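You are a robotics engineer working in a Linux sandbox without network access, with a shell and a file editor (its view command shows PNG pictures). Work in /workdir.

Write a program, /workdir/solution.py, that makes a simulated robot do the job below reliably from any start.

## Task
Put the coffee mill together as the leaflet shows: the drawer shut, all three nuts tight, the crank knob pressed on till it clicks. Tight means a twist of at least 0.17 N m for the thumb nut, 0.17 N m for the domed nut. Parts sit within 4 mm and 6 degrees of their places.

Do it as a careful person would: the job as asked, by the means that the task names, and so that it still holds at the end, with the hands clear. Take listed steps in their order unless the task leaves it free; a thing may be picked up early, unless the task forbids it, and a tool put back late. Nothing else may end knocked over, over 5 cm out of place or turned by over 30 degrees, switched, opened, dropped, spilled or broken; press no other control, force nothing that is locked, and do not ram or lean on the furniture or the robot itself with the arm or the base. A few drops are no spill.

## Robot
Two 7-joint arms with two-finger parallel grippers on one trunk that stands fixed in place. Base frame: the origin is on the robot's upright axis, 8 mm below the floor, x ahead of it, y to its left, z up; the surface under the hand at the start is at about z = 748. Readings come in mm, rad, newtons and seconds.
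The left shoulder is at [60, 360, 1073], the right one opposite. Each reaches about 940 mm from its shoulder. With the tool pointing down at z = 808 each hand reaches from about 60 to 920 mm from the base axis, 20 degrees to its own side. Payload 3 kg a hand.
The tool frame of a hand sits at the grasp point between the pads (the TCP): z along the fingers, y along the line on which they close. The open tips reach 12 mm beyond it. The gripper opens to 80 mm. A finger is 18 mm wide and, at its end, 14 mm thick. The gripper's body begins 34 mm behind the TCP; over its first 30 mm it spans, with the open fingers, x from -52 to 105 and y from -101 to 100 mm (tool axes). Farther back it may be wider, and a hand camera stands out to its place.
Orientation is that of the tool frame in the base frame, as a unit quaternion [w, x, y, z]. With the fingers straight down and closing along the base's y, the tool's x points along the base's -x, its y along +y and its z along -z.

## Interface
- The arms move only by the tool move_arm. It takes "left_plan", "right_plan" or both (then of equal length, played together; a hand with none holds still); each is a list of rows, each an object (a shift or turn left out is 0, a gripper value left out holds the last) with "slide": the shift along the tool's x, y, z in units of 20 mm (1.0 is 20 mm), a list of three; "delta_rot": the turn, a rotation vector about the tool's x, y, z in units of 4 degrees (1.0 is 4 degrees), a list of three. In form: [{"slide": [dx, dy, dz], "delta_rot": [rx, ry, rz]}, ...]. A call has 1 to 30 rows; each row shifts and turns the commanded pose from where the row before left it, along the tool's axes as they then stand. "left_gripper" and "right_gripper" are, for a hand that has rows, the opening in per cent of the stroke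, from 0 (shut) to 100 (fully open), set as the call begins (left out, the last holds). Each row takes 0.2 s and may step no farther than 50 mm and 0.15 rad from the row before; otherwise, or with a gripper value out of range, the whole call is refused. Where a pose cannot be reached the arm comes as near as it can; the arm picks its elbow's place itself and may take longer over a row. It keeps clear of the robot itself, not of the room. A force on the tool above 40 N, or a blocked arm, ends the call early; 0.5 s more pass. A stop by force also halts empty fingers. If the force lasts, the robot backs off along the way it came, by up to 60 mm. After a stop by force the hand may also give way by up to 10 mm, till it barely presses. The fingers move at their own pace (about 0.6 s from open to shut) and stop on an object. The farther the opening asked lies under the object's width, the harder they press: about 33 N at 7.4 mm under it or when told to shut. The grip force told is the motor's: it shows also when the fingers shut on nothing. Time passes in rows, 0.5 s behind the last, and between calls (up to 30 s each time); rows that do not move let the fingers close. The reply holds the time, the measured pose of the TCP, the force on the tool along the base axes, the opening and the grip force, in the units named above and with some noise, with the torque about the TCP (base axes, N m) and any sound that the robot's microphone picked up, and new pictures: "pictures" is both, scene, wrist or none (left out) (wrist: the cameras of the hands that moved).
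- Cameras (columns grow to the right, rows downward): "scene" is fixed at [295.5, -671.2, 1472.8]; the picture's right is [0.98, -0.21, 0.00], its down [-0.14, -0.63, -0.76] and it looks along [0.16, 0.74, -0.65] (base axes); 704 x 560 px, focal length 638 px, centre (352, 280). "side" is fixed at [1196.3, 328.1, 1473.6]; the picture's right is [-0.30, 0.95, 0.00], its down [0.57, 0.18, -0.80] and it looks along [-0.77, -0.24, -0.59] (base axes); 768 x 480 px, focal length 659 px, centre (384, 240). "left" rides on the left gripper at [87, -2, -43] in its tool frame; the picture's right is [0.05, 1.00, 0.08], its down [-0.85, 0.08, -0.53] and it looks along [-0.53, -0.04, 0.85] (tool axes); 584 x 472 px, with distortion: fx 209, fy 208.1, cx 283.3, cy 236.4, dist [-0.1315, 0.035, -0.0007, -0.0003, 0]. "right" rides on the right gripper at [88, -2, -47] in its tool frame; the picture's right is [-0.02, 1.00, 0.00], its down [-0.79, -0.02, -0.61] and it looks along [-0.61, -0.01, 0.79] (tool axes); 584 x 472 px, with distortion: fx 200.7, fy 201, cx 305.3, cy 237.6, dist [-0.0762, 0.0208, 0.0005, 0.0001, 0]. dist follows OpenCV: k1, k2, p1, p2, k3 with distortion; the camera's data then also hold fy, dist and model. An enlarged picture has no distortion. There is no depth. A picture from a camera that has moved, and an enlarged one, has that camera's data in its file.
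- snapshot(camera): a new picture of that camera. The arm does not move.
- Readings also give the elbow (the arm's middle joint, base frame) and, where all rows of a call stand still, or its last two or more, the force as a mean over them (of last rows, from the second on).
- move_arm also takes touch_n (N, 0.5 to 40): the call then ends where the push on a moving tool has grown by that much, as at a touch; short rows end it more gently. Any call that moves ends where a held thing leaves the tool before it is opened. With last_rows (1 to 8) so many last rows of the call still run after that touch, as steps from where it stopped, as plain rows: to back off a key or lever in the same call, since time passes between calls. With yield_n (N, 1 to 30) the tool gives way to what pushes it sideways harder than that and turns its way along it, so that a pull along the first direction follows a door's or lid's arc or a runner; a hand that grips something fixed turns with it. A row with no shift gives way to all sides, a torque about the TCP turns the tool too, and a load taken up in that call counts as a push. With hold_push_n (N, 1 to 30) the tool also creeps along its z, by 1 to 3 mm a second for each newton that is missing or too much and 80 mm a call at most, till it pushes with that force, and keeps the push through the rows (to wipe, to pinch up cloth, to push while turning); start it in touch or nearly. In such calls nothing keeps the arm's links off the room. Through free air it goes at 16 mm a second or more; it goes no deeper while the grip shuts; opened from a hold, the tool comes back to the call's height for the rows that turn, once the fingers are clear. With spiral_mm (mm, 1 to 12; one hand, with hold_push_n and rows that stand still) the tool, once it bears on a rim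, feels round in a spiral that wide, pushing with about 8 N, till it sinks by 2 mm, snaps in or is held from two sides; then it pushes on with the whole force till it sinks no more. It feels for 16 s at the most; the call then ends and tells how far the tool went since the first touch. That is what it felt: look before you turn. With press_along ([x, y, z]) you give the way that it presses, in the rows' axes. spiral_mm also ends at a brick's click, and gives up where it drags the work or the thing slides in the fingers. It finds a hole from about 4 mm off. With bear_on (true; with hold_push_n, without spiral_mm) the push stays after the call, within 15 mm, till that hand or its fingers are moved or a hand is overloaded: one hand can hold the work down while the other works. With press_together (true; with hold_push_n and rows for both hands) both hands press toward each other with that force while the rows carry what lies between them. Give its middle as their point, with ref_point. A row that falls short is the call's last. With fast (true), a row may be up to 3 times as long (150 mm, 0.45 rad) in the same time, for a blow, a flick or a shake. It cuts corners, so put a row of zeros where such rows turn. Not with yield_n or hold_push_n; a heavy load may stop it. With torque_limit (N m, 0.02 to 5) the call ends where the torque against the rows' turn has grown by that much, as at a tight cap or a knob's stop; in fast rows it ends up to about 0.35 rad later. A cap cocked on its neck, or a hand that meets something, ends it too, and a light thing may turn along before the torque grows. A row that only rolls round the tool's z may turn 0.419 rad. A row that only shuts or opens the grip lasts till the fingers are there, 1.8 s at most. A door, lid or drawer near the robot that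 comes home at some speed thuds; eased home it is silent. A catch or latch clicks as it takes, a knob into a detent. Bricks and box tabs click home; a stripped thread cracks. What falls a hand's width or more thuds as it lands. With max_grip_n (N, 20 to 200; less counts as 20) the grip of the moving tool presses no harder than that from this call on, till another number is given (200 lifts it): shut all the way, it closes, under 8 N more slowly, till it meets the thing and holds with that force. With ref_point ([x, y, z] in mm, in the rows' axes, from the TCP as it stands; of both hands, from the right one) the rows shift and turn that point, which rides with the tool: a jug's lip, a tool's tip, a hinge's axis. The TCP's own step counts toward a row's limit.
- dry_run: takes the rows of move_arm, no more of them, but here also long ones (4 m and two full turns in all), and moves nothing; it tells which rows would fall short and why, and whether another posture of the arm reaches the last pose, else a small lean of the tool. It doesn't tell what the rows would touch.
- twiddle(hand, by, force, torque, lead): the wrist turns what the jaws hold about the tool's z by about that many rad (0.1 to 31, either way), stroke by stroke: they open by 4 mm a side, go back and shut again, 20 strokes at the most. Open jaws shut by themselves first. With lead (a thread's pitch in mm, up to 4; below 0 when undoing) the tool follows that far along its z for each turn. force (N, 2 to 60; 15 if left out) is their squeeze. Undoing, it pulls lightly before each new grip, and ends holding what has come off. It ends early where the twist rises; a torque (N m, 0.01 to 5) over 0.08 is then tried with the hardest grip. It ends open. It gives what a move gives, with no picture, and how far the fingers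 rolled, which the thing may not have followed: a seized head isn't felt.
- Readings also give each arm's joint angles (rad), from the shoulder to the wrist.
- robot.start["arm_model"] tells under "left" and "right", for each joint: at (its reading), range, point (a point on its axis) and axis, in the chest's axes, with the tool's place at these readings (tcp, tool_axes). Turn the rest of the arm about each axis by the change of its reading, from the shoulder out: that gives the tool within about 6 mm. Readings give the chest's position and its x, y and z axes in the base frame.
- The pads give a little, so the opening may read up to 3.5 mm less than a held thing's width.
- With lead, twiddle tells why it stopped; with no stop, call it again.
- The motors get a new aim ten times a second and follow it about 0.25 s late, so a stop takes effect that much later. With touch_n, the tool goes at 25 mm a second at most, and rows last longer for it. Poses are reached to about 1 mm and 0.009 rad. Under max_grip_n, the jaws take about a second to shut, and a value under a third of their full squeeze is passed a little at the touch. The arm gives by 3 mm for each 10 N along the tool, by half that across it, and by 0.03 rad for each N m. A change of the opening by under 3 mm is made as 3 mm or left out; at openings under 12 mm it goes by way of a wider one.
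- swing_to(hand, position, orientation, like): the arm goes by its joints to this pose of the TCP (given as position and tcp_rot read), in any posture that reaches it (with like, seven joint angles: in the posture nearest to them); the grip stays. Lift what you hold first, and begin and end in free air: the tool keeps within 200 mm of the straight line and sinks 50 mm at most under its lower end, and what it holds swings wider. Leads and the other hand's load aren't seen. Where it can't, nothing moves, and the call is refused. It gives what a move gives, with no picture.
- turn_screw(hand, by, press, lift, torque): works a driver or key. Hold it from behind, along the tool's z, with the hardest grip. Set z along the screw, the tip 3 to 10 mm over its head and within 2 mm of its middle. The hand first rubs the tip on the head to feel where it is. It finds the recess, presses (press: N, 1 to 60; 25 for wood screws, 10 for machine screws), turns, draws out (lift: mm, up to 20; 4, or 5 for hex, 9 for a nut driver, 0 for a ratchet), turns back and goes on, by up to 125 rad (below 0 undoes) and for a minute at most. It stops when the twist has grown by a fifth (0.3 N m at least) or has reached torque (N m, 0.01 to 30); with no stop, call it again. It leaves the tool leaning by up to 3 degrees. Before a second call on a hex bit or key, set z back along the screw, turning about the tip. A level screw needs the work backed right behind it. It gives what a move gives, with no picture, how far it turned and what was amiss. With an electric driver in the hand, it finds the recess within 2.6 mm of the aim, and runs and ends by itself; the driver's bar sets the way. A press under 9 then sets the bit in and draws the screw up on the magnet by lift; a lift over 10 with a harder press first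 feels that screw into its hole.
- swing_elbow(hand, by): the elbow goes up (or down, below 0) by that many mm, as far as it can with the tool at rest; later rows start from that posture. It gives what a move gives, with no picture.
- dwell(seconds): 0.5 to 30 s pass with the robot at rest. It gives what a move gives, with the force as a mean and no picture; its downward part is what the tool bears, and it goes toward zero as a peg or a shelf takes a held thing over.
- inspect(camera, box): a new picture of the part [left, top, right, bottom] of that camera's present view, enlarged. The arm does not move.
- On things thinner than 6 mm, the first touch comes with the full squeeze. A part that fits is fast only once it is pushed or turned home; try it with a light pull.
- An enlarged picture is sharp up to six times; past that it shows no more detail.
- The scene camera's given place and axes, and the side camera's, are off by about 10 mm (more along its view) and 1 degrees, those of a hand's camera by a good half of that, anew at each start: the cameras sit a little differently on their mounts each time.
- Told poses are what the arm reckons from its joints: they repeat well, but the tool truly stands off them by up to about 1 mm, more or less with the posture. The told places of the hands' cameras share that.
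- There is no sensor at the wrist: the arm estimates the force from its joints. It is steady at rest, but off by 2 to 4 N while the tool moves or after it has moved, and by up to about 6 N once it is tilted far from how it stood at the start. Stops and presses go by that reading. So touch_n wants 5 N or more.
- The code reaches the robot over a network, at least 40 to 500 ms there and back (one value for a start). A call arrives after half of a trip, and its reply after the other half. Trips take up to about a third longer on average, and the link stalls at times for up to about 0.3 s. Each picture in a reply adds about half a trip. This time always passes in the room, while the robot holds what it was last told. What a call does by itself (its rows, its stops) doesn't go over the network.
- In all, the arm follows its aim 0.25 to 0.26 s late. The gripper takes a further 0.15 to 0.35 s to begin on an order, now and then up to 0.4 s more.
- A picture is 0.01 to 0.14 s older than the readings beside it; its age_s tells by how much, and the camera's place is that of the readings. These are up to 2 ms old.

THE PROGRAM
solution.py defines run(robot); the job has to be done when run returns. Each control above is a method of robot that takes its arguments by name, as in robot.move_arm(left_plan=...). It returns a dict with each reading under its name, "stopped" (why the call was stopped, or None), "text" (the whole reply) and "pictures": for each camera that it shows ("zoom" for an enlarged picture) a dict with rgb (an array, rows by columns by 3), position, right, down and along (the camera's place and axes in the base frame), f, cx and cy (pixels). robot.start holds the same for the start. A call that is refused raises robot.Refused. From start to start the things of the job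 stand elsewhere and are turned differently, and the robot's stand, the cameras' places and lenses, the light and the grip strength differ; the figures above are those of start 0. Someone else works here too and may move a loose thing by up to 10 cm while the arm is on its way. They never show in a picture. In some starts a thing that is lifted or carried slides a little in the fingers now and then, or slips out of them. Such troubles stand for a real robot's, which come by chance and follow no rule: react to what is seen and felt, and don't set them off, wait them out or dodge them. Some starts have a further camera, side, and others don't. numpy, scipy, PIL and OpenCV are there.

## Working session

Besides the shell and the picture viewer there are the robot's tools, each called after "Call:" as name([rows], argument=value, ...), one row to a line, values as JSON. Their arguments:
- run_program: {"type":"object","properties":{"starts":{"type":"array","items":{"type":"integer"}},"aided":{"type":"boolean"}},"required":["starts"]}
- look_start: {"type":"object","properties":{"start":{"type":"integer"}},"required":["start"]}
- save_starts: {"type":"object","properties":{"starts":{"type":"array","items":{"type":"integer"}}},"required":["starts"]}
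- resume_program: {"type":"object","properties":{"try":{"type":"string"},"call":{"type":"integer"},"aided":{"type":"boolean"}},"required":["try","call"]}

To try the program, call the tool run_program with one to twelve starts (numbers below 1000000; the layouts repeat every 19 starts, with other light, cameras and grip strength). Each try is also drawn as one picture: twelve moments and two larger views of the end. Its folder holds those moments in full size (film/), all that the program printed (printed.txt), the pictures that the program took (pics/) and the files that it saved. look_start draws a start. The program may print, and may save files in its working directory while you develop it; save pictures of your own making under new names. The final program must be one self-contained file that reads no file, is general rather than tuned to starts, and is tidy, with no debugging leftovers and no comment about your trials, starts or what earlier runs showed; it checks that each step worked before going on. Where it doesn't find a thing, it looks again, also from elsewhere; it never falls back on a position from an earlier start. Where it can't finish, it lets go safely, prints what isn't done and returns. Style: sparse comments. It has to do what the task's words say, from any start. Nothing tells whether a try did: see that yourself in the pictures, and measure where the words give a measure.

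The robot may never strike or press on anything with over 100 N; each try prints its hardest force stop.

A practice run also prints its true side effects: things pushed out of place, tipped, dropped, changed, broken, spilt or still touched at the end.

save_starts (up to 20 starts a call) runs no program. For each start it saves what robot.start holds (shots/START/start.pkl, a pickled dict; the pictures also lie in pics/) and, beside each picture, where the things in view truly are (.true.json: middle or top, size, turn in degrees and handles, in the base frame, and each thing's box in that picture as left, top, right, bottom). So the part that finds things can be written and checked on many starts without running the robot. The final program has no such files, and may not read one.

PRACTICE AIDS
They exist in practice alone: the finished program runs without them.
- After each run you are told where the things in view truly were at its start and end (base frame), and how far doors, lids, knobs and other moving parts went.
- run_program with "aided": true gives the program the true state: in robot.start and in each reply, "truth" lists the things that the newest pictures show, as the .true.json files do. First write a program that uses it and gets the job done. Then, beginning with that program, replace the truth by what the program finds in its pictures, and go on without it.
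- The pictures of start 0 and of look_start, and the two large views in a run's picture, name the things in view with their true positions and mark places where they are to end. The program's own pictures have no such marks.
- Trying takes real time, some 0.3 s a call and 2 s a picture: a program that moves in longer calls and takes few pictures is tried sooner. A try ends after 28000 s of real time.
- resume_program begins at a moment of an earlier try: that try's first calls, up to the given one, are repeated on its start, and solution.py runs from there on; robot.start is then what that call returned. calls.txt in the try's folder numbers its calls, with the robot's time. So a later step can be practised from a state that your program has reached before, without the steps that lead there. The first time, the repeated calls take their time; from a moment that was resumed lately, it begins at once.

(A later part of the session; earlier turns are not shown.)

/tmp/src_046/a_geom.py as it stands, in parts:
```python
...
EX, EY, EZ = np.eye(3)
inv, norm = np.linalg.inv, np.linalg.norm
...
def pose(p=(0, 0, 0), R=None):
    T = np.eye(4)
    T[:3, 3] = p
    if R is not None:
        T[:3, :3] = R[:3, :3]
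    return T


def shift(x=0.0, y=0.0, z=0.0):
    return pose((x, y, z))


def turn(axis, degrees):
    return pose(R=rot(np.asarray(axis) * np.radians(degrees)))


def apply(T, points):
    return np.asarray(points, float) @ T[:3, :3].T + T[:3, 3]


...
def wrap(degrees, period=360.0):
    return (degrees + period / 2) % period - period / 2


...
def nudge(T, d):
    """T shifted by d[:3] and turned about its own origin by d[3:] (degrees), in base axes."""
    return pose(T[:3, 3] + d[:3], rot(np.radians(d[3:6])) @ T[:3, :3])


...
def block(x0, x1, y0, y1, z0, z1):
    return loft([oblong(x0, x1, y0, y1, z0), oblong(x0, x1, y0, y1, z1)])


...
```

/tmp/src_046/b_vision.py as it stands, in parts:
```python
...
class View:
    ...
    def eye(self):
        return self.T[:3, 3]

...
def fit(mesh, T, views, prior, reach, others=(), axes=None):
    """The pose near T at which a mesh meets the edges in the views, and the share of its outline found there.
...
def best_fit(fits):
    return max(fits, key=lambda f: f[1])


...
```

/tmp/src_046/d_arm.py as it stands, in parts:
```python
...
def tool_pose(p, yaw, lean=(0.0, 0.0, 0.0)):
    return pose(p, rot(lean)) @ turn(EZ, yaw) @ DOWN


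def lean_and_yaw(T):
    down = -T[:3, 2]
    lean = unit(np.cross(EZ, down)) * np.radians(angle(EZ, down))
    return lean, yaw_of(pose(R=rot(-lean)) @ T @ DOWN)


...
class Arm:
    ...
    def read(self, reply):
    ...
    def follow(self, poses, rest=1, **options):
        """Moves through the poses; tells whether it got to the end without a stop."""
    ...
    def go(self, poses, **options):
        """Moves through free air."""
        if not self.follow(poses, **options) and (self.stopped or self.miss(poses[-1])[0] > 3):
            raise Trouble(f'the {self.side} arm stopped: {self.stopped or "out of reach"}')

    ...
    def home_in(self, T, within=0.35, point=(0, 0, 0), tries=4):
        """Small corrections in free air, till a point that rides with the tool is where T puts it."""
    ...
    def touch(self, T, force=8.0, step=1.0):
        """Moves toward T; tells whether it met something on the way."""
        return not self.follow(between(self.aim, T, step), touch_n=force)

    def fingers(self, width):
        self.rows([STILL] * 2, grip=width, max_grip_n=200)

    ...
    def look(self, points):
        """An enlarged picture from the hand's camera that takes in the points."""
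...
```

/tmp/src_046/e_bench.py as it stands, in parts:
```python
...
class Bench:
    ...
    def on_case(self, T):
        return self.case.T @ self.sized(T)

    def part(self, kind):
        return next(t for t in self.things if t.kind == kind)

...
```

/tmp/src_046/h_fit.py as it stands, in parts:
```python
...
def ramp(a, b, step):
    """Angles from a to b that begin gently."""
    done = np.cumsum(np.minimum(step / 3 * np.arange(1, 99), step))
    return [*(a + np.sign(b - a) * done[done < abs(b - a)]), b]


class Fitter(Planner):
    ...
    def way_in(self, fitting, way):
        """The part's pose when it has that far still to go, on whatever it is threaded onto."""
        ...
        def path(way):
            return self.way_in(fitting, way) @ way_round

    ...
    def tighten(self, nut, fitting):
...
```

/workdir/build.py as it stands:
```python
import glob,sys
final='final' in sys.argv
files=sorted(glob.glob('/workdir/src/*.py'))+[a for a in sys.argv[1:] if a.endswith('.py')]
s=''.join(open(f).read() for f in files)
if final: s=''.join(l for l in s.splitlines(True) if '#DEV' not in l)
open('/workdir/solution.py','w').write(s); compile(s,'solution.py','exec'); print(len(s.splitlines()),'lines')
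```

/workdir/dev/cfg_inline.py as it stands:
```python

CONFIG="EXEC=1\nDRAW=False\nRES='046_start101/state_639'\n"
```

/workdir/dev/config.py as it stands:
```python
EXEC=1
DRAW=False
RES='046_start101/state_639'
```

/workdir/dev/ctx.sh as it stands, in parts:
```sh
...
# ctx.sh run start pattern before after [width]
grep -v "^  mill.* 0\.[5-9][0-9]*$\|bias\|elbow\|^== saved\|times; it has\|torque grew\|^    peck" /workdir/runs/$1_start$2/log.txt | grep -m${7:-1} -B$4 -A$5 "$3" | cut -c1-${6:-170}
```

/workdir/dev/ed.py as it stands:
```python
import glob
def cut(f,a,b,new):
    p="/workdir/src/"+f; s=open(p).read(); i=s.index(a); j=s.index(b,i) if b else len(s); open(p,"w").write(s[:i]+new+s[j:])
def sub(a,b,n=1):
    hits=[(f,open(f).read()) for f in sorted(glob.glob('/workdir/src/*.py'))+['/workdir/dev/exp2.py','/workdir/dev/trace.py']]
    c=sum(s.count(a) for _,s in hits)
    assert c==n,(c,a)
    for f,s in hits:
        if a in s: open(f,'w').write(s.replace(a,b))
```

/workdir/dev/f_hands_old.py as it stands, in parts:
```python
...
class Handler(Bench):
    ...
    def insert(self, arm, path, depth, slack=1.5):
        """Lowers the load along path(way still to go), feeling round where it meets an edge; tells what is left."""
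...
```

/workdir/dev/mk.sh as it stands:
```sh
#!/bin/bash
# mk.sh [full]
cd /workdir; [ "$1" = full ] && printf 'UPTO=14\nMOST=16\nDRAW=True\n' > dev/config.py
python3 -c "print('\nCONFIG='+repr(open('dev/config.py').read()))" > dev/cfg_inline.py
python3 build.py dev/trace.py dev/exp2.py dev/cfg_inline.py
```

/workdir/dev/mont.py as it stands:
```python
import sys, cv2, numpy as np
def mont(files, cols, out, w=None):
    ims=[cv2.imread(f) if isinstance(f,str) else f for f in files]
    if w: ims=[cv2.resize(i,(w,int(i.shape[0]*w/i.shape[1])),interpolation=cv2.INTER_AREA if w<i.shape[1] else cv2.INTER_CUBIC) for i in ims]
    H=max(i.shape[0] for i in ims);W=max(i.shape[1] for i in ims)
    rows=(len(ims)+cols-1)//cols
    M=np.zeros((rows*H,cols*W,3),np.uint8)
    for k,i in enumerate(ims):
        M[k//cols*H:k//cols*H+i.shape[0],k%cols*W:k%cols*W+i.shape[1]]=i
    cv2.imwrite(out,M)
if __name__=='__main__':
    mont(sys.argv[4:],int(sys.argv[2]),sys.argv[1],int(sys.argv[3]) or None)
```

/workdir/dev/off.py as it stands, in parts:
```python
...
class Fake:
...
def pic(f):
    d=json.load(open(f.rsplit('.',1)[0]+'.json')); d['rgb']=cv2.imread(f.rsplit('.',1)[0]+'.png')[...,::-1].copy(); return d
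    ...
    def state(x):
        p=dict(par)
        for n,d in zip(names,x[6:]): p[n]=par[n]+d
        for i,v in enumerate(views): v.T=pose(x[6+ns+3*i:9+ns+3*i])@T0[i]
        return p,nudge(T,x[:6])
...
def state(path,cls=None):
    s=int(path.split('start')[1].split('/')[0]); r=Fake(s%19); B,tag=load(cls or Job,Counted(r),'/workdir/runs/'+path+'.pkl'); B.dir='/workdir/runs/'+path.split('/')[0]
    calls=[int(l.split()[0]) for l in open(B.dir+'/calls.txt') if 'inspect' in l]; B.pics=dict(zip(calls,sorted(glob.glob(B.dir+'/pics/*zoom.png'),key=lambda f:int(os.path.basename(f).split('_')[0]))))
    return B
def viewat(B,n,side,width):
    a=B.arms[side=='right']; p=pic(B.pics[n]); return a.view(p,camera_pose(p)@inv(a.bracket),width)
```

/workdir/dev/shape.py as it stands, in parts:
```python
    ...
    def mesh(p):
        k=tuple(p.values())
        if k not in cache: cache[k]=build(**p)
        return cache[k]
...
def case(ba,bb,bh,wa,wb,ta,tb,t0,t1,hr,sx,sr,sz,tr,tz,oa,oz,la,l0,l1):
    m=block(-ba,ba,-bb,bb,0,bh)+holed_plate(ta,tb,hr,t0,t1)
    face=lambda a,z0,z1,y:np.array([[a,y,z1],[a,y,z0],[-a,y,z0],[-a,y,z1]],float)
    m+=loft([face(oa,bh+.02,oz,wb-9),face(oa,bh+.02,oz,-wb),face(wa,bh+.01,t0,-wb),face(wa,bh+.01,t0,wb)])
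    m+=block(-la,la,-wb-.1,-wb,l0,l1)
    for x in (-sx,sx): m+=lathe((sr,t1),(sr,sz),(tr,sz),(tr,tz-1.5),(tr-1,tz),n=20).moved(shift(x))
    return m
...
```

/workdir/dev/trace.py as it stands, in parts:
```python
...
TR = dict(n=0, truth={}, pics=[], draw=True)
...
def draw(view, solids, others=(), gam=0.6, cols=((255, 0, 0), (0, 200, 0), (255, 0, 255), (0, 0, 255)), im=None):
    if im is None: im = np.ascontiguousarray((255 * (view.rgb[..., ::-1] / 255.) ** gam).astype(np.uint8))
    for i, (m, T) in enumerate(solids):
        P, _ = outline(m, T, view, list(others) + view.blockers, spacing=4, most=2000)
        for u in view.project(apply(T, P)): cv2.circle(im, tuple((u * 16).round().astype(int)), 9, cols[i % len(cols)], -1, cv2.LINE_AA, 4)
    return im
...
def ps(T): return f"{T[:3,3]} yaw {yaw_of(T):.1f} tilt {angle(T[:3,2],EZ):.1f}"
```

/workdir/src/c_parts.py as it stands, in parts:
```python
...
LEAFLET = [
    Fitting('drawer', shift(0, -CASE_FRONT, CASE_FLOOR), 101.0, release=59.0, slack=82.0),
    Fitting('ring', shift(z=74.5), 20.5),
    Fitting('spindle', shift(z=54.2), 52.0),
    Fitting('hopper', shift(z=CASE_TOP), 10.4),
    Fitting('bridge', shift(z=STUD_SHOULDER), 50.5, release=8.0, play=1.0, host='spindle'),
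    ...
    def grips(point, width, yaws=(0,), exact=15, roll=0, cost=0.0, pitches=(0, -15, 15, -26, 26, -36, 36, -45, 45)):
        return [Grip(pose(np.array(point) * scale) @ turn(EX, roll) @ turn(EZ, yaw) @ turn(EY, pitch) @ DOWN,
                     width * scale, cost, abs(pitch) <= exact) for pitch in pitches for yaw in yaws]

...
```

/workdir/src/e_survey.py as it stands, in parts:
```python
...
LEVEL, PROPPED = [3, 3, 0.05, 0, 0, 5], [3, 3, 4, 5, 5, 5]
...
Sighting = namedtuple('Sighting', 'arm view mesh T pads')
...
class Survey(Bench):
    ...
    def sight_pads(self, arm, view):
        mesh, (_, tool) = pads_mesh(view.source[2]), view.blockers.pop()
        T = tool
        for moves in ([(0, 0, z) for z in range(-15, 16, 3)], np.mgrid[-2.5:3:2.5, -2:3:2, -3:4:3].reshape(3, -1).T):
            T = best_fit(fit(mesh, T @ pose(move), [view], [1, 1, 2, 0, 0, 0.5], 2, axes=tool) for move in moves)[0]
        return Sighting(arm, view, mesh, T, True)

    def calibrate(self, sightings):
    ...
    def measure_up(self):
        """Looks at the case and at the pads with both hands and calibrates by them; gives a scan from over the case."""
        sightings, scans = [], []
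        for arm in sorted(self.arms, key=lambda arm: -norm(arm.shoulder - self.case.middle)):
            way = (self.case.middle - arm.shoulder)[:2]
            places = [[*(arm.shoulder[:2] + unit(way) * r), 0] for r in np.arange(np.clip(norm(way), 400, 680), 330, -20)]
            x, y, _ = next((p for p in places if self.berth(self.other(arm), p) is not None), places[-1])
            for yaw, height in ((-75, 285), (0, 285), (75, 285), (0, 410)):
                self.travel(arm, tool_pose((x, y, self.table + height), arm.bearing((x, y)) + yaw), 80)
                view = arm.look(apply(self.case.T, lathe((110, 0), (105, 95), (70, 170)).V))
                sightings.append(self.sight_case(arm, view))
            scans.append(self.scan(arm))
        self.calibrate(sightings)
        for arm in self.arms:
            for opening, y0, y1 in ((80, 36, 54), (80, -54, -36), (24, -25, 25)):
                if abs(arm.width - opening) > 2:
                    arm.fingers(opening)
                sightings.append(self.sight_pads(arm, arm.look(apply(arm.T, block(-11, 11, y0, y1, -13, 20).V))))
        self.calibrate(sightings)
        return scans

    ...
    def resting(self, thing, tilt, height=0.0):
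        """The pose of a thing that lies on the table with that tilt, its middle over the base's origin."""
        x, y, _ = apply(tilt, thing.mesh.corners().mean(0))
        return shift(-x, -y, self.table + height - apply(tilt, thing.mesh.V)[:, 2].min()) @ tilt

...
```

View /workdir/v/a.png

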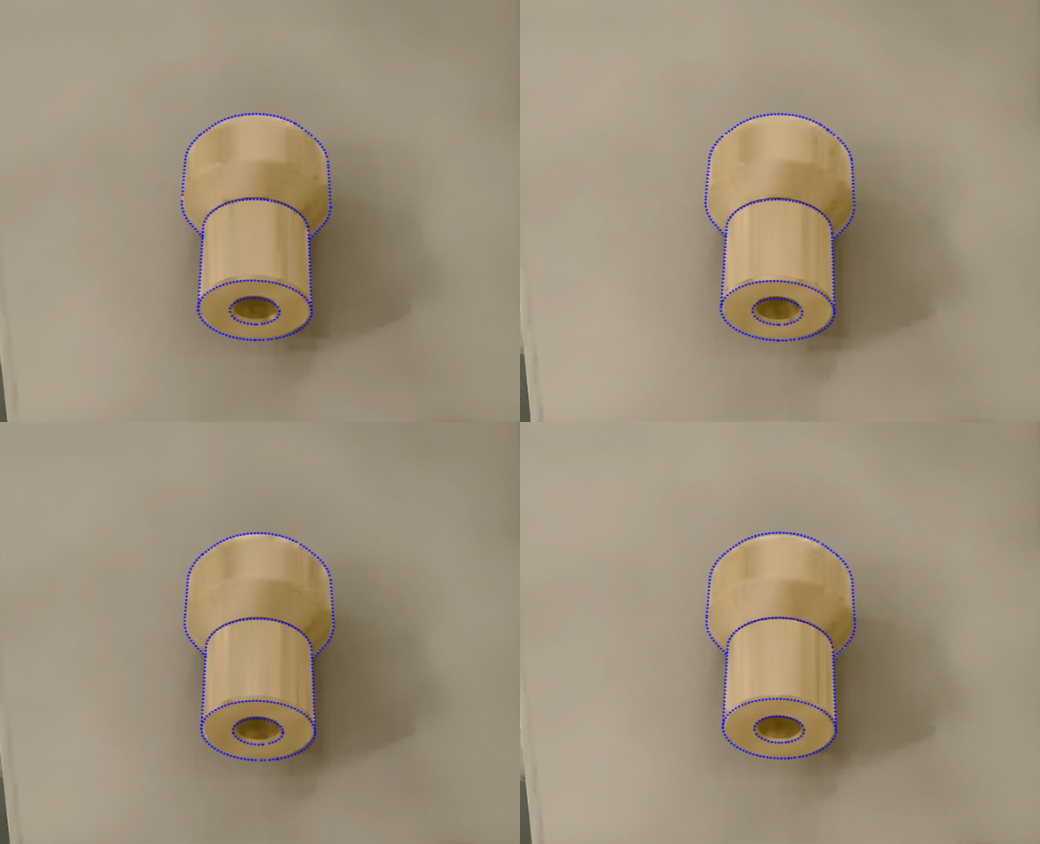

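```bash
cd /workdir && cat > /tmp/t1.py <<'EOF'
import sys,re; sys.path.insert(0,'/workdir/dev')
exec(open('/workdir/dev/off.py').read())
B=state('046_start99/state_850'); k=B.part('knob')
for a in B.arms: a.load=None
print([n for n in B.pics if 915<n<935])
vs=[viewat(B,n,'right',w) for n,w in ((864,80),(866,44),(924,80),(926,44),(928,44))]
for tilt in (85,90,95,99,103):
    T=shift(399,-89)@turn(EZ,82)@B.resting(k,turn(EY,tilt))
    for pr in (LEVEL,PROPPED):
        T2,q=fit(k.mesh,T,vs,pr,4); print(tilt,ps(T2),round(q,3),round(apply(T2,k.mesh.V)[:,2].min()-B.table,2))
EOF
python3 /tmp/t1.py; ls runs/046_start103/*.pkl | head -30; sed -n 50,64p runs/046_start103/calls.txt
```

```text
[917, 918, 919, 920, 921, 922, 924, 926, 928, 934]
85 [ 399.47 -106.84  763.57] yaw 83.4 tilt 85.0 0.354 -0.0
85 [ 398.99 -105.79  768.64] yaw -121.9 tilt 98.5 0.535 -2.2
90 [ 398.95 -106.36  765.78] yaw -98.1 tilt 90.0 0.374 0.0
90 [ 399.02 -105.76  768.81] yaw -106.9 tilt 98.9 0.657 -2.28
95 [ 398.87 -106.18  768.83] yaw -98.0 tilt 95.0 0.469 0.0
95 [ 399.   -105.76  768.82] yaw -98.4 tilt 98.9 0.658 -2.28
99 [ 398.82 -106.68  771.1 ] yaw -97.8 tilt 99.0 0.55 -0.06
99 [ 398.99 -105.78  768.95] yaw -106.5 tilt 99.1 0.656 -2.23
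103 [ 398.71 -107.53  773.35] yaw -98.0 tilt 103.0 0.482 -0.04
103 [ 398.93 -105.79  769.8 ] yaw -103.1 tilt 100.6 0.652 -2.28
runs/046_start103/state_134.pkl
runs/046_start103/state_179.pkl
runs/046_start103/state_208.pkl
runs/046_start103/state_225.pkl
runs/046_start103/state_254.pkl
runs/046_start103/state_286.pkl
runs/046_start103/state_318.pkl
runs/046_start103/state_348.pkl
runs/046_start103/state_378.pkl
runs/046_start103/state_419.pkl
runs/046_start103/state_448.pkl
runs/046_start103/state_490.pkl
runs/046_start103/state_518.pkl
runs/046_start103/state_561.pkl
runs/046_start103/state_596.pkl
runs/046_start103/state_623.pkl
runs/046_start103/state_650.pkl
runs/046_start103/state_678.pkl
runs/046_start103/state_800.pkl
runs/046_start103/state_844.pkl
runs/046_start103/state_861.pkl
50 61.5 s inspect
51 61.9 s inspect
52 62.2 s inspect
53 62.5 s inspect
54 62.8 s inspect
55 63.1 s inspect
56 63.6 s inspect
57 64.5 s inspect
58 66.9 s move_arm
59 67.2 s inspect
60 68.0 s inspect
61 68.6 s inspect
62 71.0 s move_arm
63 71.2 s inspect
64 73.1 s move_arm
```

```bash
cd /workdir && cat > /tmp/t1.py <<'EOF'
import sys,re; sys.path.insert(0,'/workdir/dev')
exec(open('/workdir/dev/off.py').read())
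ims=[]
for s in range(95,107):
    d=f'runs/046_start{s}'; first=min(int(re.findall(r'state_(\d+)',f)[0]) for f in glob.glob(d+'/state_*'))
    B=state(f'046_start{s}/state_{first}')
    line=[l for l in open(d+'/log.txt') if l.startswith('calib')][0]
    ds=[np.array(x.split(),float) for x in re.findall(r'\[([^\]]*)\]',line)[:2]]
    calls=[l.split() for l in open(d+'/calls.txt')]; seq=''.join(c[3][0] for c in calls); i=seq.index('iiiiiiiimiiimi')+6
    ns=[int(calls[i+k][0]) for k in (0,1,3,4,5,7)]
    for a,dd in zip(B.arms,ds): a.drift,a.offset,a.mount=pose(dd[6:9]),shift(*dd[9:]),nudge(np.eye(4),dd)
    out=[]; t=time.time()
    for k,n in enumerate(ns):
        a=B.arms[k//3]; w=(80,80,24)[k%3]
        v=viewat(B,n,a.side,w); tool=v.blockers[-1][1]; S=B.sight_pads(a,v)
        old=best_fit([fit(S.mesh, tool @ shift(z=z), [v], [1, 1, 2, 0, 0, 0.5], 2, axes=tool) for z in range(-15, 16, 3)])
        out.append(f"{(inv(tool)@S.T)[:3,3].round(1)} {old[1]:.2f}>{fit(S.mesh,S.T,[v],[.01]*6,.1)[1]:.2f}")
        if s==103: ims.append(np.ascontiguousarray(draw(v,[(S.mesh,S.T),(S.mesh,old[0])])[::-1,::-1]))
    print(s,*out,round(time.time()-t))
mont(ims,3,'/workdir/v/a.png',420)
EOF
python3 /tmp/t1.py
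```

```text
95 [-0.3  0.2  2.3] 0.59>0.59 [-0.  -0.4  2.2] 0.58>0.58 [ 0.3 -0.3  2. ] 0.57>0.58 [0.4 0.3 3.1] 0.52>0.52 [0.4 0.2 3.1] 0.51>0.51 [0.7 0.2 2.9] 0.58>0.58 7
96 [ 0.2  0.9 -2.4] 0.54>0.54 [ 0.5  1.1 -2.5] 0.57>0.56 [-0.4  0.9 -2. ] 0.58>0.58 [-0.2  0.1 -3.1] 0.49>0.49 [-0.5 -0.2 -2.8] 0.52>0.53 [ 0.6  0.1 -3.4] 0.56>0.56 8
97 [-0.5  0.4 -2.3] 0.54>0.55 [-0.1  0.3 -2.4] 0.59>0.59 [-0.2  0.2 -2.4] 0.60>0.60 [ 0.1  0.4 -2.8] 0.49>0.49 [-0.3  0.2 -2.3] 0.57>0.56 [ 0.7  0.3 -3. ] 0.57>0.57 7
98 [-0.1 -0.5 -5.3] 0.52>0.52 [ 0.3 -0.5 -5.3] 0.56>0.56 [-0.8 -0.7 -4.7] 0.55>0.55 [ 0.1  0.4 -5.1] 0.54>0.54 [-0.2  0.6 -4.8] 0.59>0.59 [-1.2  0.6 -4.5] 0.56>0.56 8
99 [-1.1  0.3  0.8] 0.52>0.52 [-1.   0.3  0.8] 0.54>0.54 [-0.9  0.3  0.8] 0.56>0.56 [-0.4 -0.8  0.9] 0.51>0.51 [-0.9 -0.8  1.4] 0.54>0.54 [-0.2 -0.7  0.9] 0.59>0.59 8
100 [-0.5  0.3 -6.2] 0.56>0.56 [-0.1  0.2 -6.4] 0.53>0.53 [-1.   0.1 -6. ] 0.55>0.56 [-0.1 -0.3 -6.9] 0.52>0.52 [-0.4 -0.4 -6.6] 0.57>0.56 [-0.3 -0.2 -6.8] 0.57>0.58 8
101 [ 0.2 -0.2 -0. ] 0.56>0.56 [ 0.3 -0.  -0.3] 0.57>0.57 [ 0.5 -0.2 -0.3] 0.61>0.60 [ 0.6 -0.4 -0.5] 0.52>0.52 [ 0.4 -0.4 -0.2] 0.54>0.53 [ 1.2 -0.3 -0.7] 0.57>0.57 8
102 [ 0.5  0.1 -5.5] 0.55>0.54 [ 0.5  0.3 -5.8] 0.56>0.56 [ 0.2  0.2 -5.4] 0.58>0.58 [ 0.7  0.2 -4.1] 0.51>0.51 [ 0.4  0.  -4.1] 0.51>0.51 [ 1.4  0.3 -4.5] 0.56>0.56 8
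103 [ 0.5  0.6 -2.2] 0.53>0.53 [ 0.7  0.6 -2.2] 0.56>0.56 [-0.1  0.5 -1.8] 0.59>0.59 [ 0.4  0.7 -2.3] 0.56>0.56 [ 0.   0.6 -2.1] 0.51>0.51 [-0.3  0.7 -1.9] 0.58>0.58 8
104 [ 0.1 -0.1  2.4] 0.57>0.57 [0.2 0.1 2.3] 0.54>0.54 [-0.5 -0.   2.7] 0.59>0.59 [ 0.3 -0.1  3.2] 0.58>0.57 [-0.  -0.1  3.4] 0.55>0.55 [0.3 0.  3.2] 0.59>0.59 8
105 [ 0.   0.6 -8.5] 0.51>0.51 [ 0.3  0.5 -8.8] 0.52>0.52 [ 0.7  0.5 -8.9] 0.56>0.56 [ 0.5  0.1 -9.3] 0.55>0.54 [ 0.3  0.3 -9.3] 0.57>0.56 [ 1.3  0.2 -9.5] 0.60>0.60 9
106 [ 0.1  0.1 -7.2] 0.55>0.55 [ 0.7  0.3 -7.4] 0.55>0.55 [-0.6  0.1 -6.8] 0.56>0.56 [ 0.6  0.1 -8.1] 0.56>0.56 [ 0.2  0.4 -7.8] 0.57>0.57 [ 0.8  0.4 -8.1] 0.59>0.59 9
```

View /workdir/v/a.png

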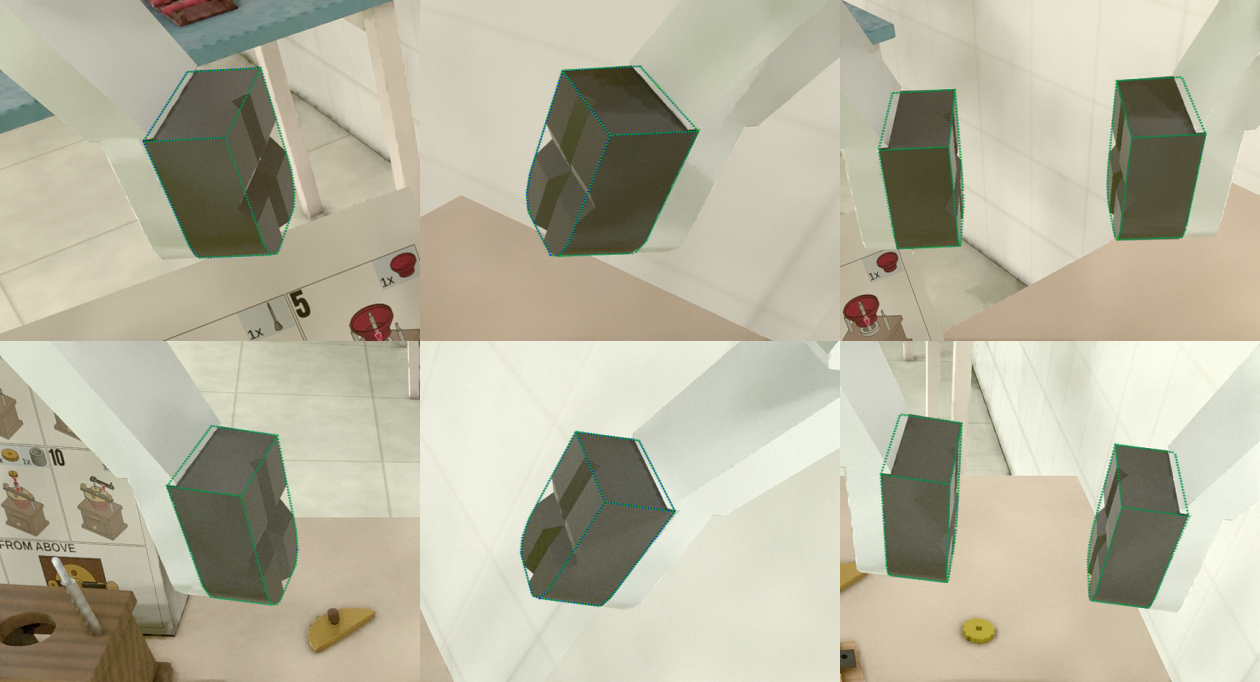

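```bash
cd /workdir && head -24 runs/046_start103/log.txt | cut -c1-200; sed -n 20,64p runs/046_start103/calls.txt | awk '{printf "%s:%s:%s ",$1,$2,$4}'; python3 - <<'EOF'
import sys,re; sys.path.insert(0,'/workdir/dev')
exec(open('/workdir/dev/off.py').read())
B=state('046_start103/state_134')
for n in (55,56,57,59,60,61,63):
    p=pic(B.pics[n]); print(n,{k:v for k,v in p.items() if k!='rgb'})
EOF
```

```text
   case? 0.59 0.5 [733.34  62.64 703.43]
   case? 0.58 0.45 [721.99  50.48 720.75]
   case? 0.53 0.5 [733.01  62.47 703.67]
   case? 0.78 0.64 [714.58  65.72 733.16]
   case? 0.76 0.64 [714.6   65.72 733.13]
   case? 0.54 0.36 [695.18  72.33 754.25]
   case? 0.49 0.18 [866.99 308.79 733.47]
   case? 0.6 0.28 [854.65 340.79 732.73]
   case? 0.49 0.22 [899.9  293.95 711.16]
calib 1.4264996647405626 [ 0.58 -4.3  -8.   -0.3   0.12 -0.32 -0.03 -0.7  -0.03  0.    0.  ] [-1.5   0.89 -7.88 -0.67  0.36 -0.81  0.03  0.7   0.04  0.    0.  ] [0.67 0.66 0.71 0.69 0.72 0.71 0.7  0.7
calib 1.5212155723096068 [ 0.62 -5.47 -6.36 -0.27  0.02 -0.16  0.28 -0.96  0.05  0.59  0.42] [-1.03 -0.33 -6.53 -0.69  0.17 -0.35 -0.28  0.96 -0.05 -0.87  0.6 ] [0.67 0.65 0.7  0.69 0.71 0.71 0.7  0.7
the views of the case do not agree; trying again
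!! TROUBLE t=71 n=63 survey>measure_up>calibrate 
   case? 0.45 0.15 [ 743.23 -148.93  724.95]
   case? 0.44 0.2 [ 733.33 -155.45  744.69]
   case? 0.43 0.16 [ 741.4  -147.4   722.85]
   case? 0.75 0.59 [706.48  65.34 740.37]
   case? 0.74 0.59 [706.51  65.36 740.38]
   case? 0.57 0.32 [675.14  62.2  786.38]
   case? 0.53 0.35 [855.61 340.02 733.06]
   case? 0.52 0.38 [854.62 343.96 740.83]
   case? 0.52 0.32 [866.59 340.18 722.63]
calib 1.655324404335749 [ 0.47 -4.31 -7.98 -0.28  0.17 -0.36 -0.02 -0.54 -0.05  0.    0.  ] [-1.31  1.23 -7.8  -0.58  0.35 -0.88  0.01  0.54  0.05  0.    0.  ] [0.67 0.66 0.73 0.7  0.72 0.69 0.71 0.71
calib 1.430595247117477 [ 1.13 -5.36 -6.02 -0.25 -0.06 -0.22  0.2  -0.93 -0.09  0.66  0.82] [-0.07  0.48 -5.81 -0.51  0.03 -0.45 -0.2   0.93  0.09 -0.12  1.25] [0.68 0.66 0.72 0.7  0.72 0.69 0.71 0.71
20:19.2:inspect 21:19.6:inspect 22:19.9:inspect 23:20.2:inspect 24:20.5:inspect 25:20.8:inspect 26:24.8:move_arm 27:29.1:move_arm 28:29.3:inspect 29:32.6:move_arm 30:32.9:inspect 31:36.3:move_arm 32:36.5:inspect 33:39.9:move_arm 34:40.1:inspect 35:40.6:inspect 36:40.9:inspect 37:41.2:inspect 38:41.5:inspect 39:41.9:inspect 40:42.2:inspect 41:46.2:move_arm 42:50.0:move_arm 43:50.2:inspect 44:53.6:move_arm 45:53.8:inspect 46:57.2:move_arm 47:57.4:inspect 48:60.8:move_arm 49:61.1:inspect 50:61.5:inspect 51:61.9:inspect 52:62.2:inspect 53:62.5:inspect 54:62.8:inspect 55:63.1:inspect 56:63.6:inspect 57:64.5:inspect 58:66.9:move_arm 59:67.2:inspect 60:68.0:inspect 61:68.6:inspect 62:71.0:move_arm 63:71.2:inspect 64:73.1:move_arm 55 {'position': [603.9, 119.2, 1197.1], 'right': [0.3908, 0.9181, 0.0656], 'down': [0.6961, -0.3415, 0.6315], 'along': [0.6022, -0.2012, -0.7726], 'f': 1191.3, 'cx': 115.7, 'cy': 99.8, 'age_s': 0.032}
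56 {'position': [603.9, 119.2, 1197.1], 'right': [0.3909, 0.9181, 0.0655], 'down': [0.6961, -0.3415, 0.6315], 'along': [0.6021, -0.2012, -0.7726], 'f': 1093.8, 'cx': -128.2, 'cy': -186.6, 'age_s': 0.047}
57 {'position': [603.9, 119.2, 1197.1], 'right': [0.3908, 0.9181, 0.0655], 'down': [0.6961, -0.3415, 0.6315], 'along': [0.6022, -0.2012, -0.7726], 'f': 1025.4, 'cx': 916.3, 'cy': -201.5, 'age_s': 0.04}
59 {'position': [603.9, 119.2, 1197.1], 'right': [0.3908, 0.9181, 0.0656], 'down': [0.6962, -0.3415, 0.6314], 'along': [0.6021, -0.2011, -0.7727], 'f': 905.6, 'cx': 392.7, 'cy': -132.5, 'age_s': 0.048}
60 {'position': [296.4, -353.5, 1184.5], 'right': [-0.0646, 0.9942, -0.0865], 'down': [0.8583, 0.0996, 0.5034], 'along': [0.5091, -0.0418, -0.8598], 'f': 797.6, 'cx': -101.6, 'cy': -266.8, 'age_s': 0.02}
61 {'position': [296.4, -353.5, 1184.5], 'right': [-0.0645, 0.9942, -0.0865], 'down': [0.8583, 0.0995, 0.5034], 'along': [0.5091, -0.0418, -0.8598], 'f': 837.6, 'cx': 831.1, 'cy': -182.2, 'age_s': 0.039}
63 {'position': [296.4, -353.5, 1184.5], 'right': [-0.0646, 0.9942, -0.0865], 'down': [0.8583, 0.0995, 0.5034], 'along': [0.5091, -0.0418, -0.8598], 'f': 773.0, 'cx': 382.3, 'cy': -193.4, 'age_s': 0.023}
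```

```bash
cd /workdir && cat > /tmp/e.py <<'EOF'
import sys; sys.path.insert(0,'/workdir/dev')
from ed import *
sub("""        T = tool
        for moves in ([(0, 0, z) for z in range(-15, 16, 3)], np.mgrid[-2.5:3:2.5, -2:3:2, -3:4:3].reshape(3, -1).T):
            T = best_fit(fit(mesh, T @ pose(move), [view], [1, 1, 2, 0, 0, 0.5], 2, axes=tool) for move in moves)[0]
        return Sighting(arm, view, mesh, T, True)
""","""        fits = [fit(mesh, tool @ shift(z=z), [view], [1, 1, 2, 0, 0, 0.5], 2, axes=tool) for z in range(-15, 16, 3)]
        return Sighting(arm, view, mesh, best_fit(fits)[0], True)
""")
sub("""                if abs(arm.width - opening) > 2:
                    arm.fingers(opening)
""","""                arm.fingers(opening)
""")
EOF
python3 /tmp/e.py; grep -n "saved" runs/046_start95/log.txt | tail -3;  grep -n "saved" runs/046_start106/log.txt | tail -3; grep -n "stroke" runs/046_start95/log.txt | awk -F: '{print}' | cut -c1-100 | grep -B2 -A2 True | head -60; grep -h "  width" runs/046_start*/log.txt | awk '{print $4}' | sort -n | uniq -c | head -5; for s in $(seq 95 106); do echo $s $(grep -h "  width" runs/046_start$s/log.txt | tail -1); done
```

```text
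366:== saved 755 (1, None) t=1358 n=755
382:== saved 785 (1, 13) t=1401 n=785
394:== saved 804 (0, None) t=1425 n=804
349:== saved 708 (1, None) t=1264 n=708
373:== saved 757 (1, 13) t=1338 n=757
387:== saved 777 (0, None) t=1369 n=777
170:   stroke 260 1.0 21.8 [4.7 1.2 1.9] -0.09 False
171:   stroke 260 0.3 21.8 [0.  2.1 2.2] -0.2 False
173:   stroke 34 -0.4 21.8 [0.4 0.9 2.5] -0.01 True
175:   stroke 5 -0.4 21.8 [ 2.2 -3.4  2.8] -0.04 True
176:   stroke 30 -0.4 22.4 [ 3.2 -1.5  2.3] 0.08 False
205:   stroke 260 6.9 21.8 [6.7 4.6 2.3] -0.02 False
--
214:   stroke 260 0.4 21.8 [2.3 1.7 2.5] -0.04 False
215:   stroke 260 -0.3 22.2 [ 3.8 -0.4  2.1] -0.06 False
217:   stroke 19 -1.0 21.8 [ 1.5 -1.6  0.4] -0.04 True
219:   stroke 21 -1.0 21.8 [ 0.4 -3.5  3.1] 0.0 True
220:   stroke 30 -1.0 22.2 [ 1.3 -3.   2.4] 0.27 False
317:   stroke 80 6.8 19.8 [-2.   1.6  1.2] 0.08 False
--
350:   stroke 60 -0.5 19.8 [3.7 2.4 1.7] 0.14 False
351:   stroke 80 -0.5 19.8 [1.1 1.9 0.5] 0.22 False
353:   stroke 32 -0.5 19.8 [-0.5  1.3  1.1] 0.12 True
355:   stroke 1 -0.5 20.2 [-0.6  2.8  1.9] 0.17 True
356:   stroke 30 -0.5 20.0 [-0.4 -0.7  0.9] 0.08 False
      1 25.6
      3 25.9
      1 26.0
      3 26.1
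      4 26.2
95 width 28.6 29.4 45.1 z 0.7
96 width 28.1 28.5 28.2 z 0.4
97 width 30.2 30.4 31.5 z -0.2
98 width 28.8 29.1 32.4 z 0.1
99 width 30.1 30.5 37.2 z 0.2
100 width 30.1 30.7 30.8 z 0.6
101 width 30.2 30.5 28.7 z 0.5
102 width 28.7 29.3 29.1 z 0.1
103 width 29.3 29.7 27.9 z -0.3
104 width 29.5 29.9 29.5 z -0.1
105 width 28.3 28.6 26.9 z 0.3
106 width 30.4 30.6 26.3 z -0.2
```

```bash
cd /workdir && printf "EXEC=1\nDRAW=False\nRES='046_start106/state_708'\n" > dev/config.py
cat > dev/steps.py <<'EOF'
def yaws(arm,nut):
    arm.look(apply(B.case.T,block(-80,80,-60,60,60,210).V))
    L=TR['last']; t=min((t for t in L if t['name']==nut.kind),key=lambda t:norm(t['centre']-nut.middle))
    return t['yaw'],[t['yaw'] for t in L if t['name'] in('mill case','burr spindle','crank arm')]
def measure(arm,nut,fitting,first,last):
    seat=B.way_in(fitting,0.0)[:3,3]; grip=B.grips[nut.kind][0]
    tool=lambda yaw: tool_pose(seat+grip.G[2,3]*EZ,yaw)
    arm.touch(tool(first),10,3); arm.home_in(tool(first),tries=2)
    if fitting.host:
        for k in range(7):
            ok=arm.follow([arm.aim,*map(tool,ramp(first,first-60,2.5))],rest=0,grip=0,max_grip_n=20,torque_limit=0.1)
            y=first+wrap(lean_and_yaw(arm.aim)[1]-first+160)-160
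            arm.go([arm.aim,*map(tool,ramp(y,first,20))],grip=grip.width+7)
            print('## to post',ok,yaws(arm,nut))
            if not ok: break
    t0=robot.dwell(seconds=2)[arm.side+'_torque'][2]
    print('##',nut.kind,'open',t0,yaws(arm,nut))
    arm.fingers(0)
    for a in (0,.5,1,1.5,2,2.5,3,4,5,6,8,10,13,16,20):
        arm.go([tool(first-a)]); tq=np.mean([robot.dwell(seconds=.5)[arm.side+'_torque'][2] for _ in range(4)])
        print('##  turned',a,'torque',round(tq-t0,3),yaws(arm,nut))
    arm.fingers(grip.width+7)
    return True
B.screw=measure
for f in (LEAFLET[5],LEAFLET[6],LEAFLET[12]):
    nut=min((t for t in B.things if t.kind==f.kind),key=lambda t:norm(t.T[:3,3]-B.on_case(f.seat)[:3,3]))
    try: B.tighten(nut,f)
    except Trouble as e: print('##',e)
EOF
dev/mk.sh
```

```text
2595 lines
```

Call:
resume_program(try="046_start106", call=708, aided=true)

```text
start 106: the program ran to its end; ended at 1287 s after 17 calls; force stops 1, the hardest at 44 N; side effects: none; picture: runs/048_start106/film.png
truly, at the start (base frame, mm): mill case middle [608.0, 128.0, 822.0], turned -65.0 degrees; grounds drawer middle [617.0, 444.0, 762.0], turned -167.0 degrees; burr ring middle [779.0, 169.0, 755.0], turned 173.0 degrees; burr spindle middle [803.0, 330.0, 811.0], turned -14.0 degrees; bean hopper middle [580.0, 277.0, 762.0], turned 74.0 degrees; bridge bar middle [664.0, -121.0, 755.0], turned 63.0 degrees; half lid middle [451.0, -315.0, 750.0], turned 177.0 degrees; half lid middle [730.0, -341.0, 750.0], turned -19.0 degrees; spacer sleeve middle [552.0, -107.0, 745.0], turned -16.0 degrees; setting ring middle [772.0, -113.0, 742.0], turned -87.0 degrees; crank arm middle [780.0, 12.0, 751.0], turned -4.0 degrees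; thumb nut middle [750.0, 72.0, 745.0], turned 150.0 degrees; thumb nut middle [525.0, -47.0, 745.0], turned 87.0 degrees; domed nut middle [526.0, -206.0, 747.0], turned -96.0 degrees; crank knob middle [471.0, -77.0, 752.0], turned -126.0 degrees; parts rest middle [660.0, -115.0, 744.0], turned -91.0 degrees
truly, at the end (base frame, mm): mill case middle [587.0, 127.0, 822.0], turned -52.0 degrees; grounds drawer middle [570.0, 113.0, 774.0], turned -52.0 degrees; burr ring middle [587.0, 127.0, 832.0], turned -168.0 degrees; burr spindle middle [587.0, 127.0, 867.0], turned -22.0 degrees; bean hopper middle [587.0, 127.0, 862.0], turned 65.0 degrees; bridge bar middle [588.0, 127.0, 891.0], turned 128.0 degrees; half lid middle [612.0, 148.0, 893.0], turned -53.0 degrees; half lid middle [561.0, 108.0, 893.0], turned 128.0 degrees; spacer sleeve middle [588.0, 127.0, 902.0], turned -43.0 degrees; setting ring middle [588.0, 127.0, 913.0], turned -20.0 degrees; crank arm middle [629.0, 115.0, 930.0], turned -16.0 degrees; thumb nut middle [625.0, 78.0, 901.0], turned 61.0 degrees; thumb nut middle [549.0, 176.0, 901.0], turned 125.0 degrees; domed nut middle [588.0, 127.0, 938.0], turned 147.0 degrees; crank knob middle [471.0, -77.0, 752.0], turned -126.0 degrees; spindle holder middle [809.0, 242.0, 750.0], turned -124.0 degrees
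```

```bash
cd /workdir; cat runs/048_start106/log.txt | cut -c1-260; tail -20 runs/048_start106/calls.txt; cat runs/048_start106/printed.txt | tail; diff -r /tmp/src_046 src
```

```text
   > 1263.9 left 2.87 times; it has an f, cx and cy of its own
   > 1263.9 right 2.87 times; it has an f, cx and cy of its own
  mill [ 0.07 -0.11 -0.14] yaw -0.0 tilt 0.0 0.68
  mill [-0.23 -0.11 -0.14] yaw -0.1 tilt 0.0 0.68
  come over [ 61.28  -0.14 157.72] yaw -0.7 tilt 0.3 0.64
   > 1276.4 left stopped in row 2 (left hand): the force on the tool passed its limit at 44 N (the readings are from after the stop); the commanded pose is now the measured one
## the left arm stopped: stopped in row 2 (left hand): the force on the tool passed its limit at 44 N (the readings are from after the stop); the commanded pose is now the measured one
  mill [-0.94 -2.02  0.48] yaw 0.4 tilt 0.0 0.12
## the mill is not where it was
  mill [3.03 0.61 0.5 ] yaw -0.4 tilt 0.0 0.14
## the mill is not where it was
706 1263.8 s move_arm
707 1263.8 s inspect
708 1263.9 s inspect
709 1265.7 s move_arm
710 1265.8 s inspect
711 1265.9 s inspect
712 1267.8 s move_arm
713 1267.8 s inspect
714 1269.7 s move_arm
715 1274.1 s move_arm
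716 1275.4 s move_arm
717 1276.4 s move_arm
718 1277.4 s move_arm
719 1282.1 s move_arm
720 1284.3 s move_arm
721 1284.3 s inspect
722 1284.4 s inspect
723 1287.0 s move_arm
724 1287.1 s inspect
725 1287.2 s inspect
diff -r /tmp/src_046/c_parts.py src/c_parts.py
97c97
<     'knob': [turn(EY, 78.9), turn(EY, 180)],
---
>     'knob': [turn(EY, tilt) for tilt in (78.9, 99, 125, 180)],
diff -r /tmp/src_046/e_survey.py src/e_survey.py
111,112c111
<                 if abs(arm.width - opening) > 2:
<                     arm.fingers(opening)
---
>                 arm.fingers(opening)
233c232,233
<         thing.T = best_fit(found)[0]
---
>         found.sort(key=lambda f: -f[1])
>         thing.T = clearly_better(best_fit(self.judge(thing, T, views, PROPPED, 4) for T, _ in found[:4]), found[0])[0]
diff -r /tmp/src_046/g_site.py src/g_site.py
15c15
<             for aside in (0, -15, 15, -30, 30, -45):
---
>             for aside in np.arange(-45, 31, 7.5):
19c19
<                 cost = sum(a.strain(T) for a, T in tools) / 3 + abs(aside + 10) / 20
---
>                 cost = sum(a.strain(T) for a, T in tools) / 3 + abs(aside + 25) / 20
21c21,22
<                     yield cost, arm, bearing
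---
>                     folded_wrist = max(abs(other.posture(self.post(site, bearing))[4]) - 1.4, 0)
>                     yield cost + 4 * folded_wrist, arm, bearing
```

View /workdir/runs/048_start106/film.png

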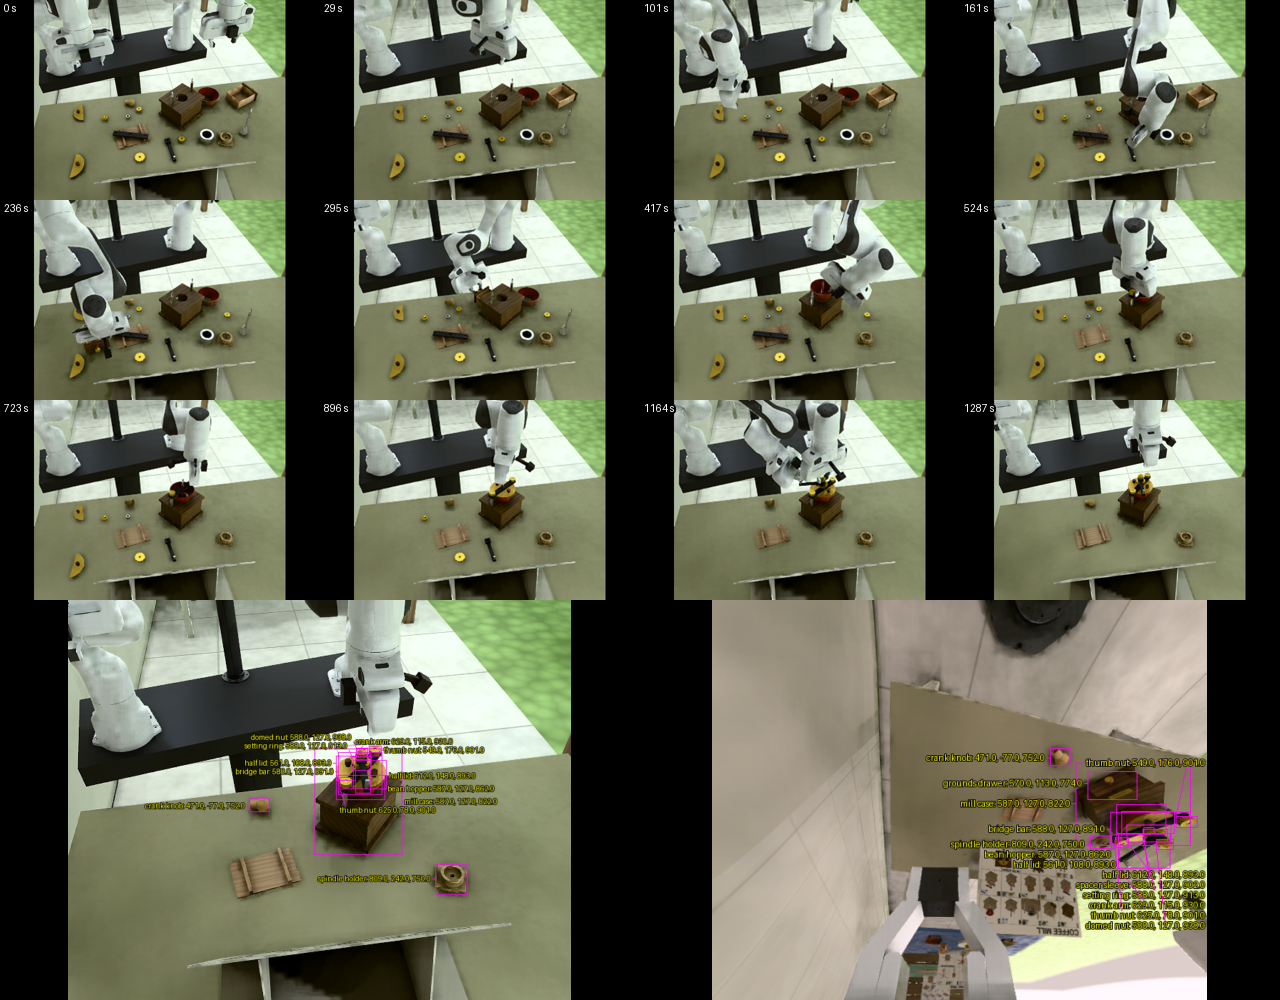

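```bash
cd /workdir && grep "saved" runs/046_start106/log.txt | grep "(7, None"; sed -i 's/^for f in (LEAFLET\[5\],LEAFLET\[6\],LEAFLET\[12\]):/for f in ((LEAFLET[12],) if B.part("crank").seated else LEAFLET[5:7]):/' dev/steps.py; tail -4 dev/steps.py; dev/mk.sh
```

```text
== saved 414 (7, None) t=764 n=414
for f in ((LEAFLET[12],) if B.part("crank").seated else LEAFLET[5:7]):
    nut=min((t for t in B.things if t.kind==f.kind),key=lambda t:norm(t.T[:3,3]-B.on_case(f.seat)[:3,3]))
    try: B.tighten(nut,f)
    except Trouble as e: print('##',e)
2595 lines
```

Call:
resume_program(try="046_start106", call=708, aided=true)

```text
start 106: the program ran to its end; ended at 1388 s after 120 calls; force stops 0; side effects: none; picture: runs/049_start106/film.png
truly, at the start (base frame, mm): mill case middle [608.0, 128.0, 822.0], turned -65.0 degrees; grounds drawer middle [617.0, 444.0, 762.0], turned -167.0 degrees; burr ring middle [779.0, 169.0, 755.0], turned 173.0 degrees; burr spindle middle [803.0, 330.0, 811.0], turned -14.0 degrees; bean hopper middle [580.0, 277.0, 762.0], turned 74.0 degrees; bridge bar middle [664.0, -121.0, 755.0], turned 63.0 degrees; half lid middle [451.0, -315.0, 750.0], turned 177.0 degrees; half lid middle [730.0, -341.0, 750.0], turned -19.0 degrees; spacer sleeve middle [552.0, -107.0, 745.0], turned -16.0 degrees; setting ring middle [772.0, -113.0, 742.0], turned -87.0 degrees; crank arm middle [780.0, 12.0, 751.0], turned -4.0 degrees; thumb nut middle [750.0, 72.0, 745.0], turned 150.0 degrees; thumb nut middle [525.0, -47.0, 745.0], turned 87.0 degrees; domed nut middle [526.0, -206.0, 747.0], turned -96.0 degrees; crank knob middle [471.0, -77.0, 752.0], turned -126.0 degrees; parts rest middle [660.0, -115.0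, 744.0], turned -91.0 degrees
truly, at the end (base frame, mm): mill case middle [609.0, 128.0, 822.0], turned -65.0 degrees; grounds drawer middle [589.0, 118.0, 774.0], turned -65.0 degrees; burr ring middle [609.0, 128.0, 832.0], turned -174.0 degrees; burr spindle middle [609.0, 128.0, 867.0], turned -91.0 degrees; bean hopper middle [609.0, 128.0, 862.0], turned 54.0 degrees; bridge bar middle [609.0, 128.0, 891.0], turned 115.0 degrees; half lid middle [638.0, 143.0, 893.0], turned -66.0 degrees; half lid middle [581.0, 115.0, 893.0], turned 115.0 degrees; spacer sleeve middle [609.0, 128.0, 902.0], turned -60.0 degrees; setting ring middle [609.0, 128.0, 913.0], turned -89.0 degrees; crank arm middle [613.0, 85.0, 930.0], turned -85.0 degrees; thumb nut middle [635.0, 72.0, 901.0], turned 48.0 degrees; thumb nut middle [583.0, 184.0, 901.0], turned 112.0 degrees; domed nut middle [609.0, 128.0, 938.0], turned 71.0 degrees; crank knob middle [471.0, -77.0, 752.0], turned -126.0 degrees; spindle holder middle [809.0, 242.0, 750.0], turned -124.0 degrees
```

```bash
cd /workdir && grep "^##\|post\|FAILED" runs/049_start106/log.txt | cut -c1-200; printf "EXEC=1\nDRAW=False\nRES='046_start106/state_414'\n" > dev/config.py; dev/mk.sh
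```

```text
  post (np.float64(0.2853062135460559), np.float64(0.25201721030585683)) [-4.5  1.8 -2.7]
## to post False (84.0, [-65.0, -79.0])
## domed nut open -0.02 (84.0, [-65.0, -79.0])
##  turned 0 torque 0.008 (84.0, [-65.0, -79.0])
##  turned 0.5 torque -0.042 (83.0, [-65.0, -79.0])
##  turned 1 torque -0.022 (83.0, [-65.0, -80.0])
##  turned 1.5 torque -0.02 (82.0, [-65.0, -80.0])
##  turned 2 torque -0.03 (82.0, [-65.0, -81.0])
##  turned 2.5 torque -0.055 (81.0, [-65.0, -81.0])
##  turned 3 torque -0.053 (81.0, [-65.0, -82.0])
##  turned 4 torque -0.01 (80.0, [-65.0, -83.0])
##  turned 5 torque -0.002 (79.0, [-65.0, -84.0])
##  turned 6 torque 0.002 (78.0, [-65.0, -85.0])
##  turned 8 torque 0.16 (76.0, [-65.0, -86.0])
##  turned 10 torque 0.245 (75.0, [-65.0, -86.0])
##  turned 13 torque 0.237 (73.0, [-65.0, -86.0])
##  turned 16 torque 0.128 (71.0, [-65.0, -86.0])
##  turned 20 torque 0.015 (70.0, [-65.0, -92.0, -86.0])
2595 lines
```

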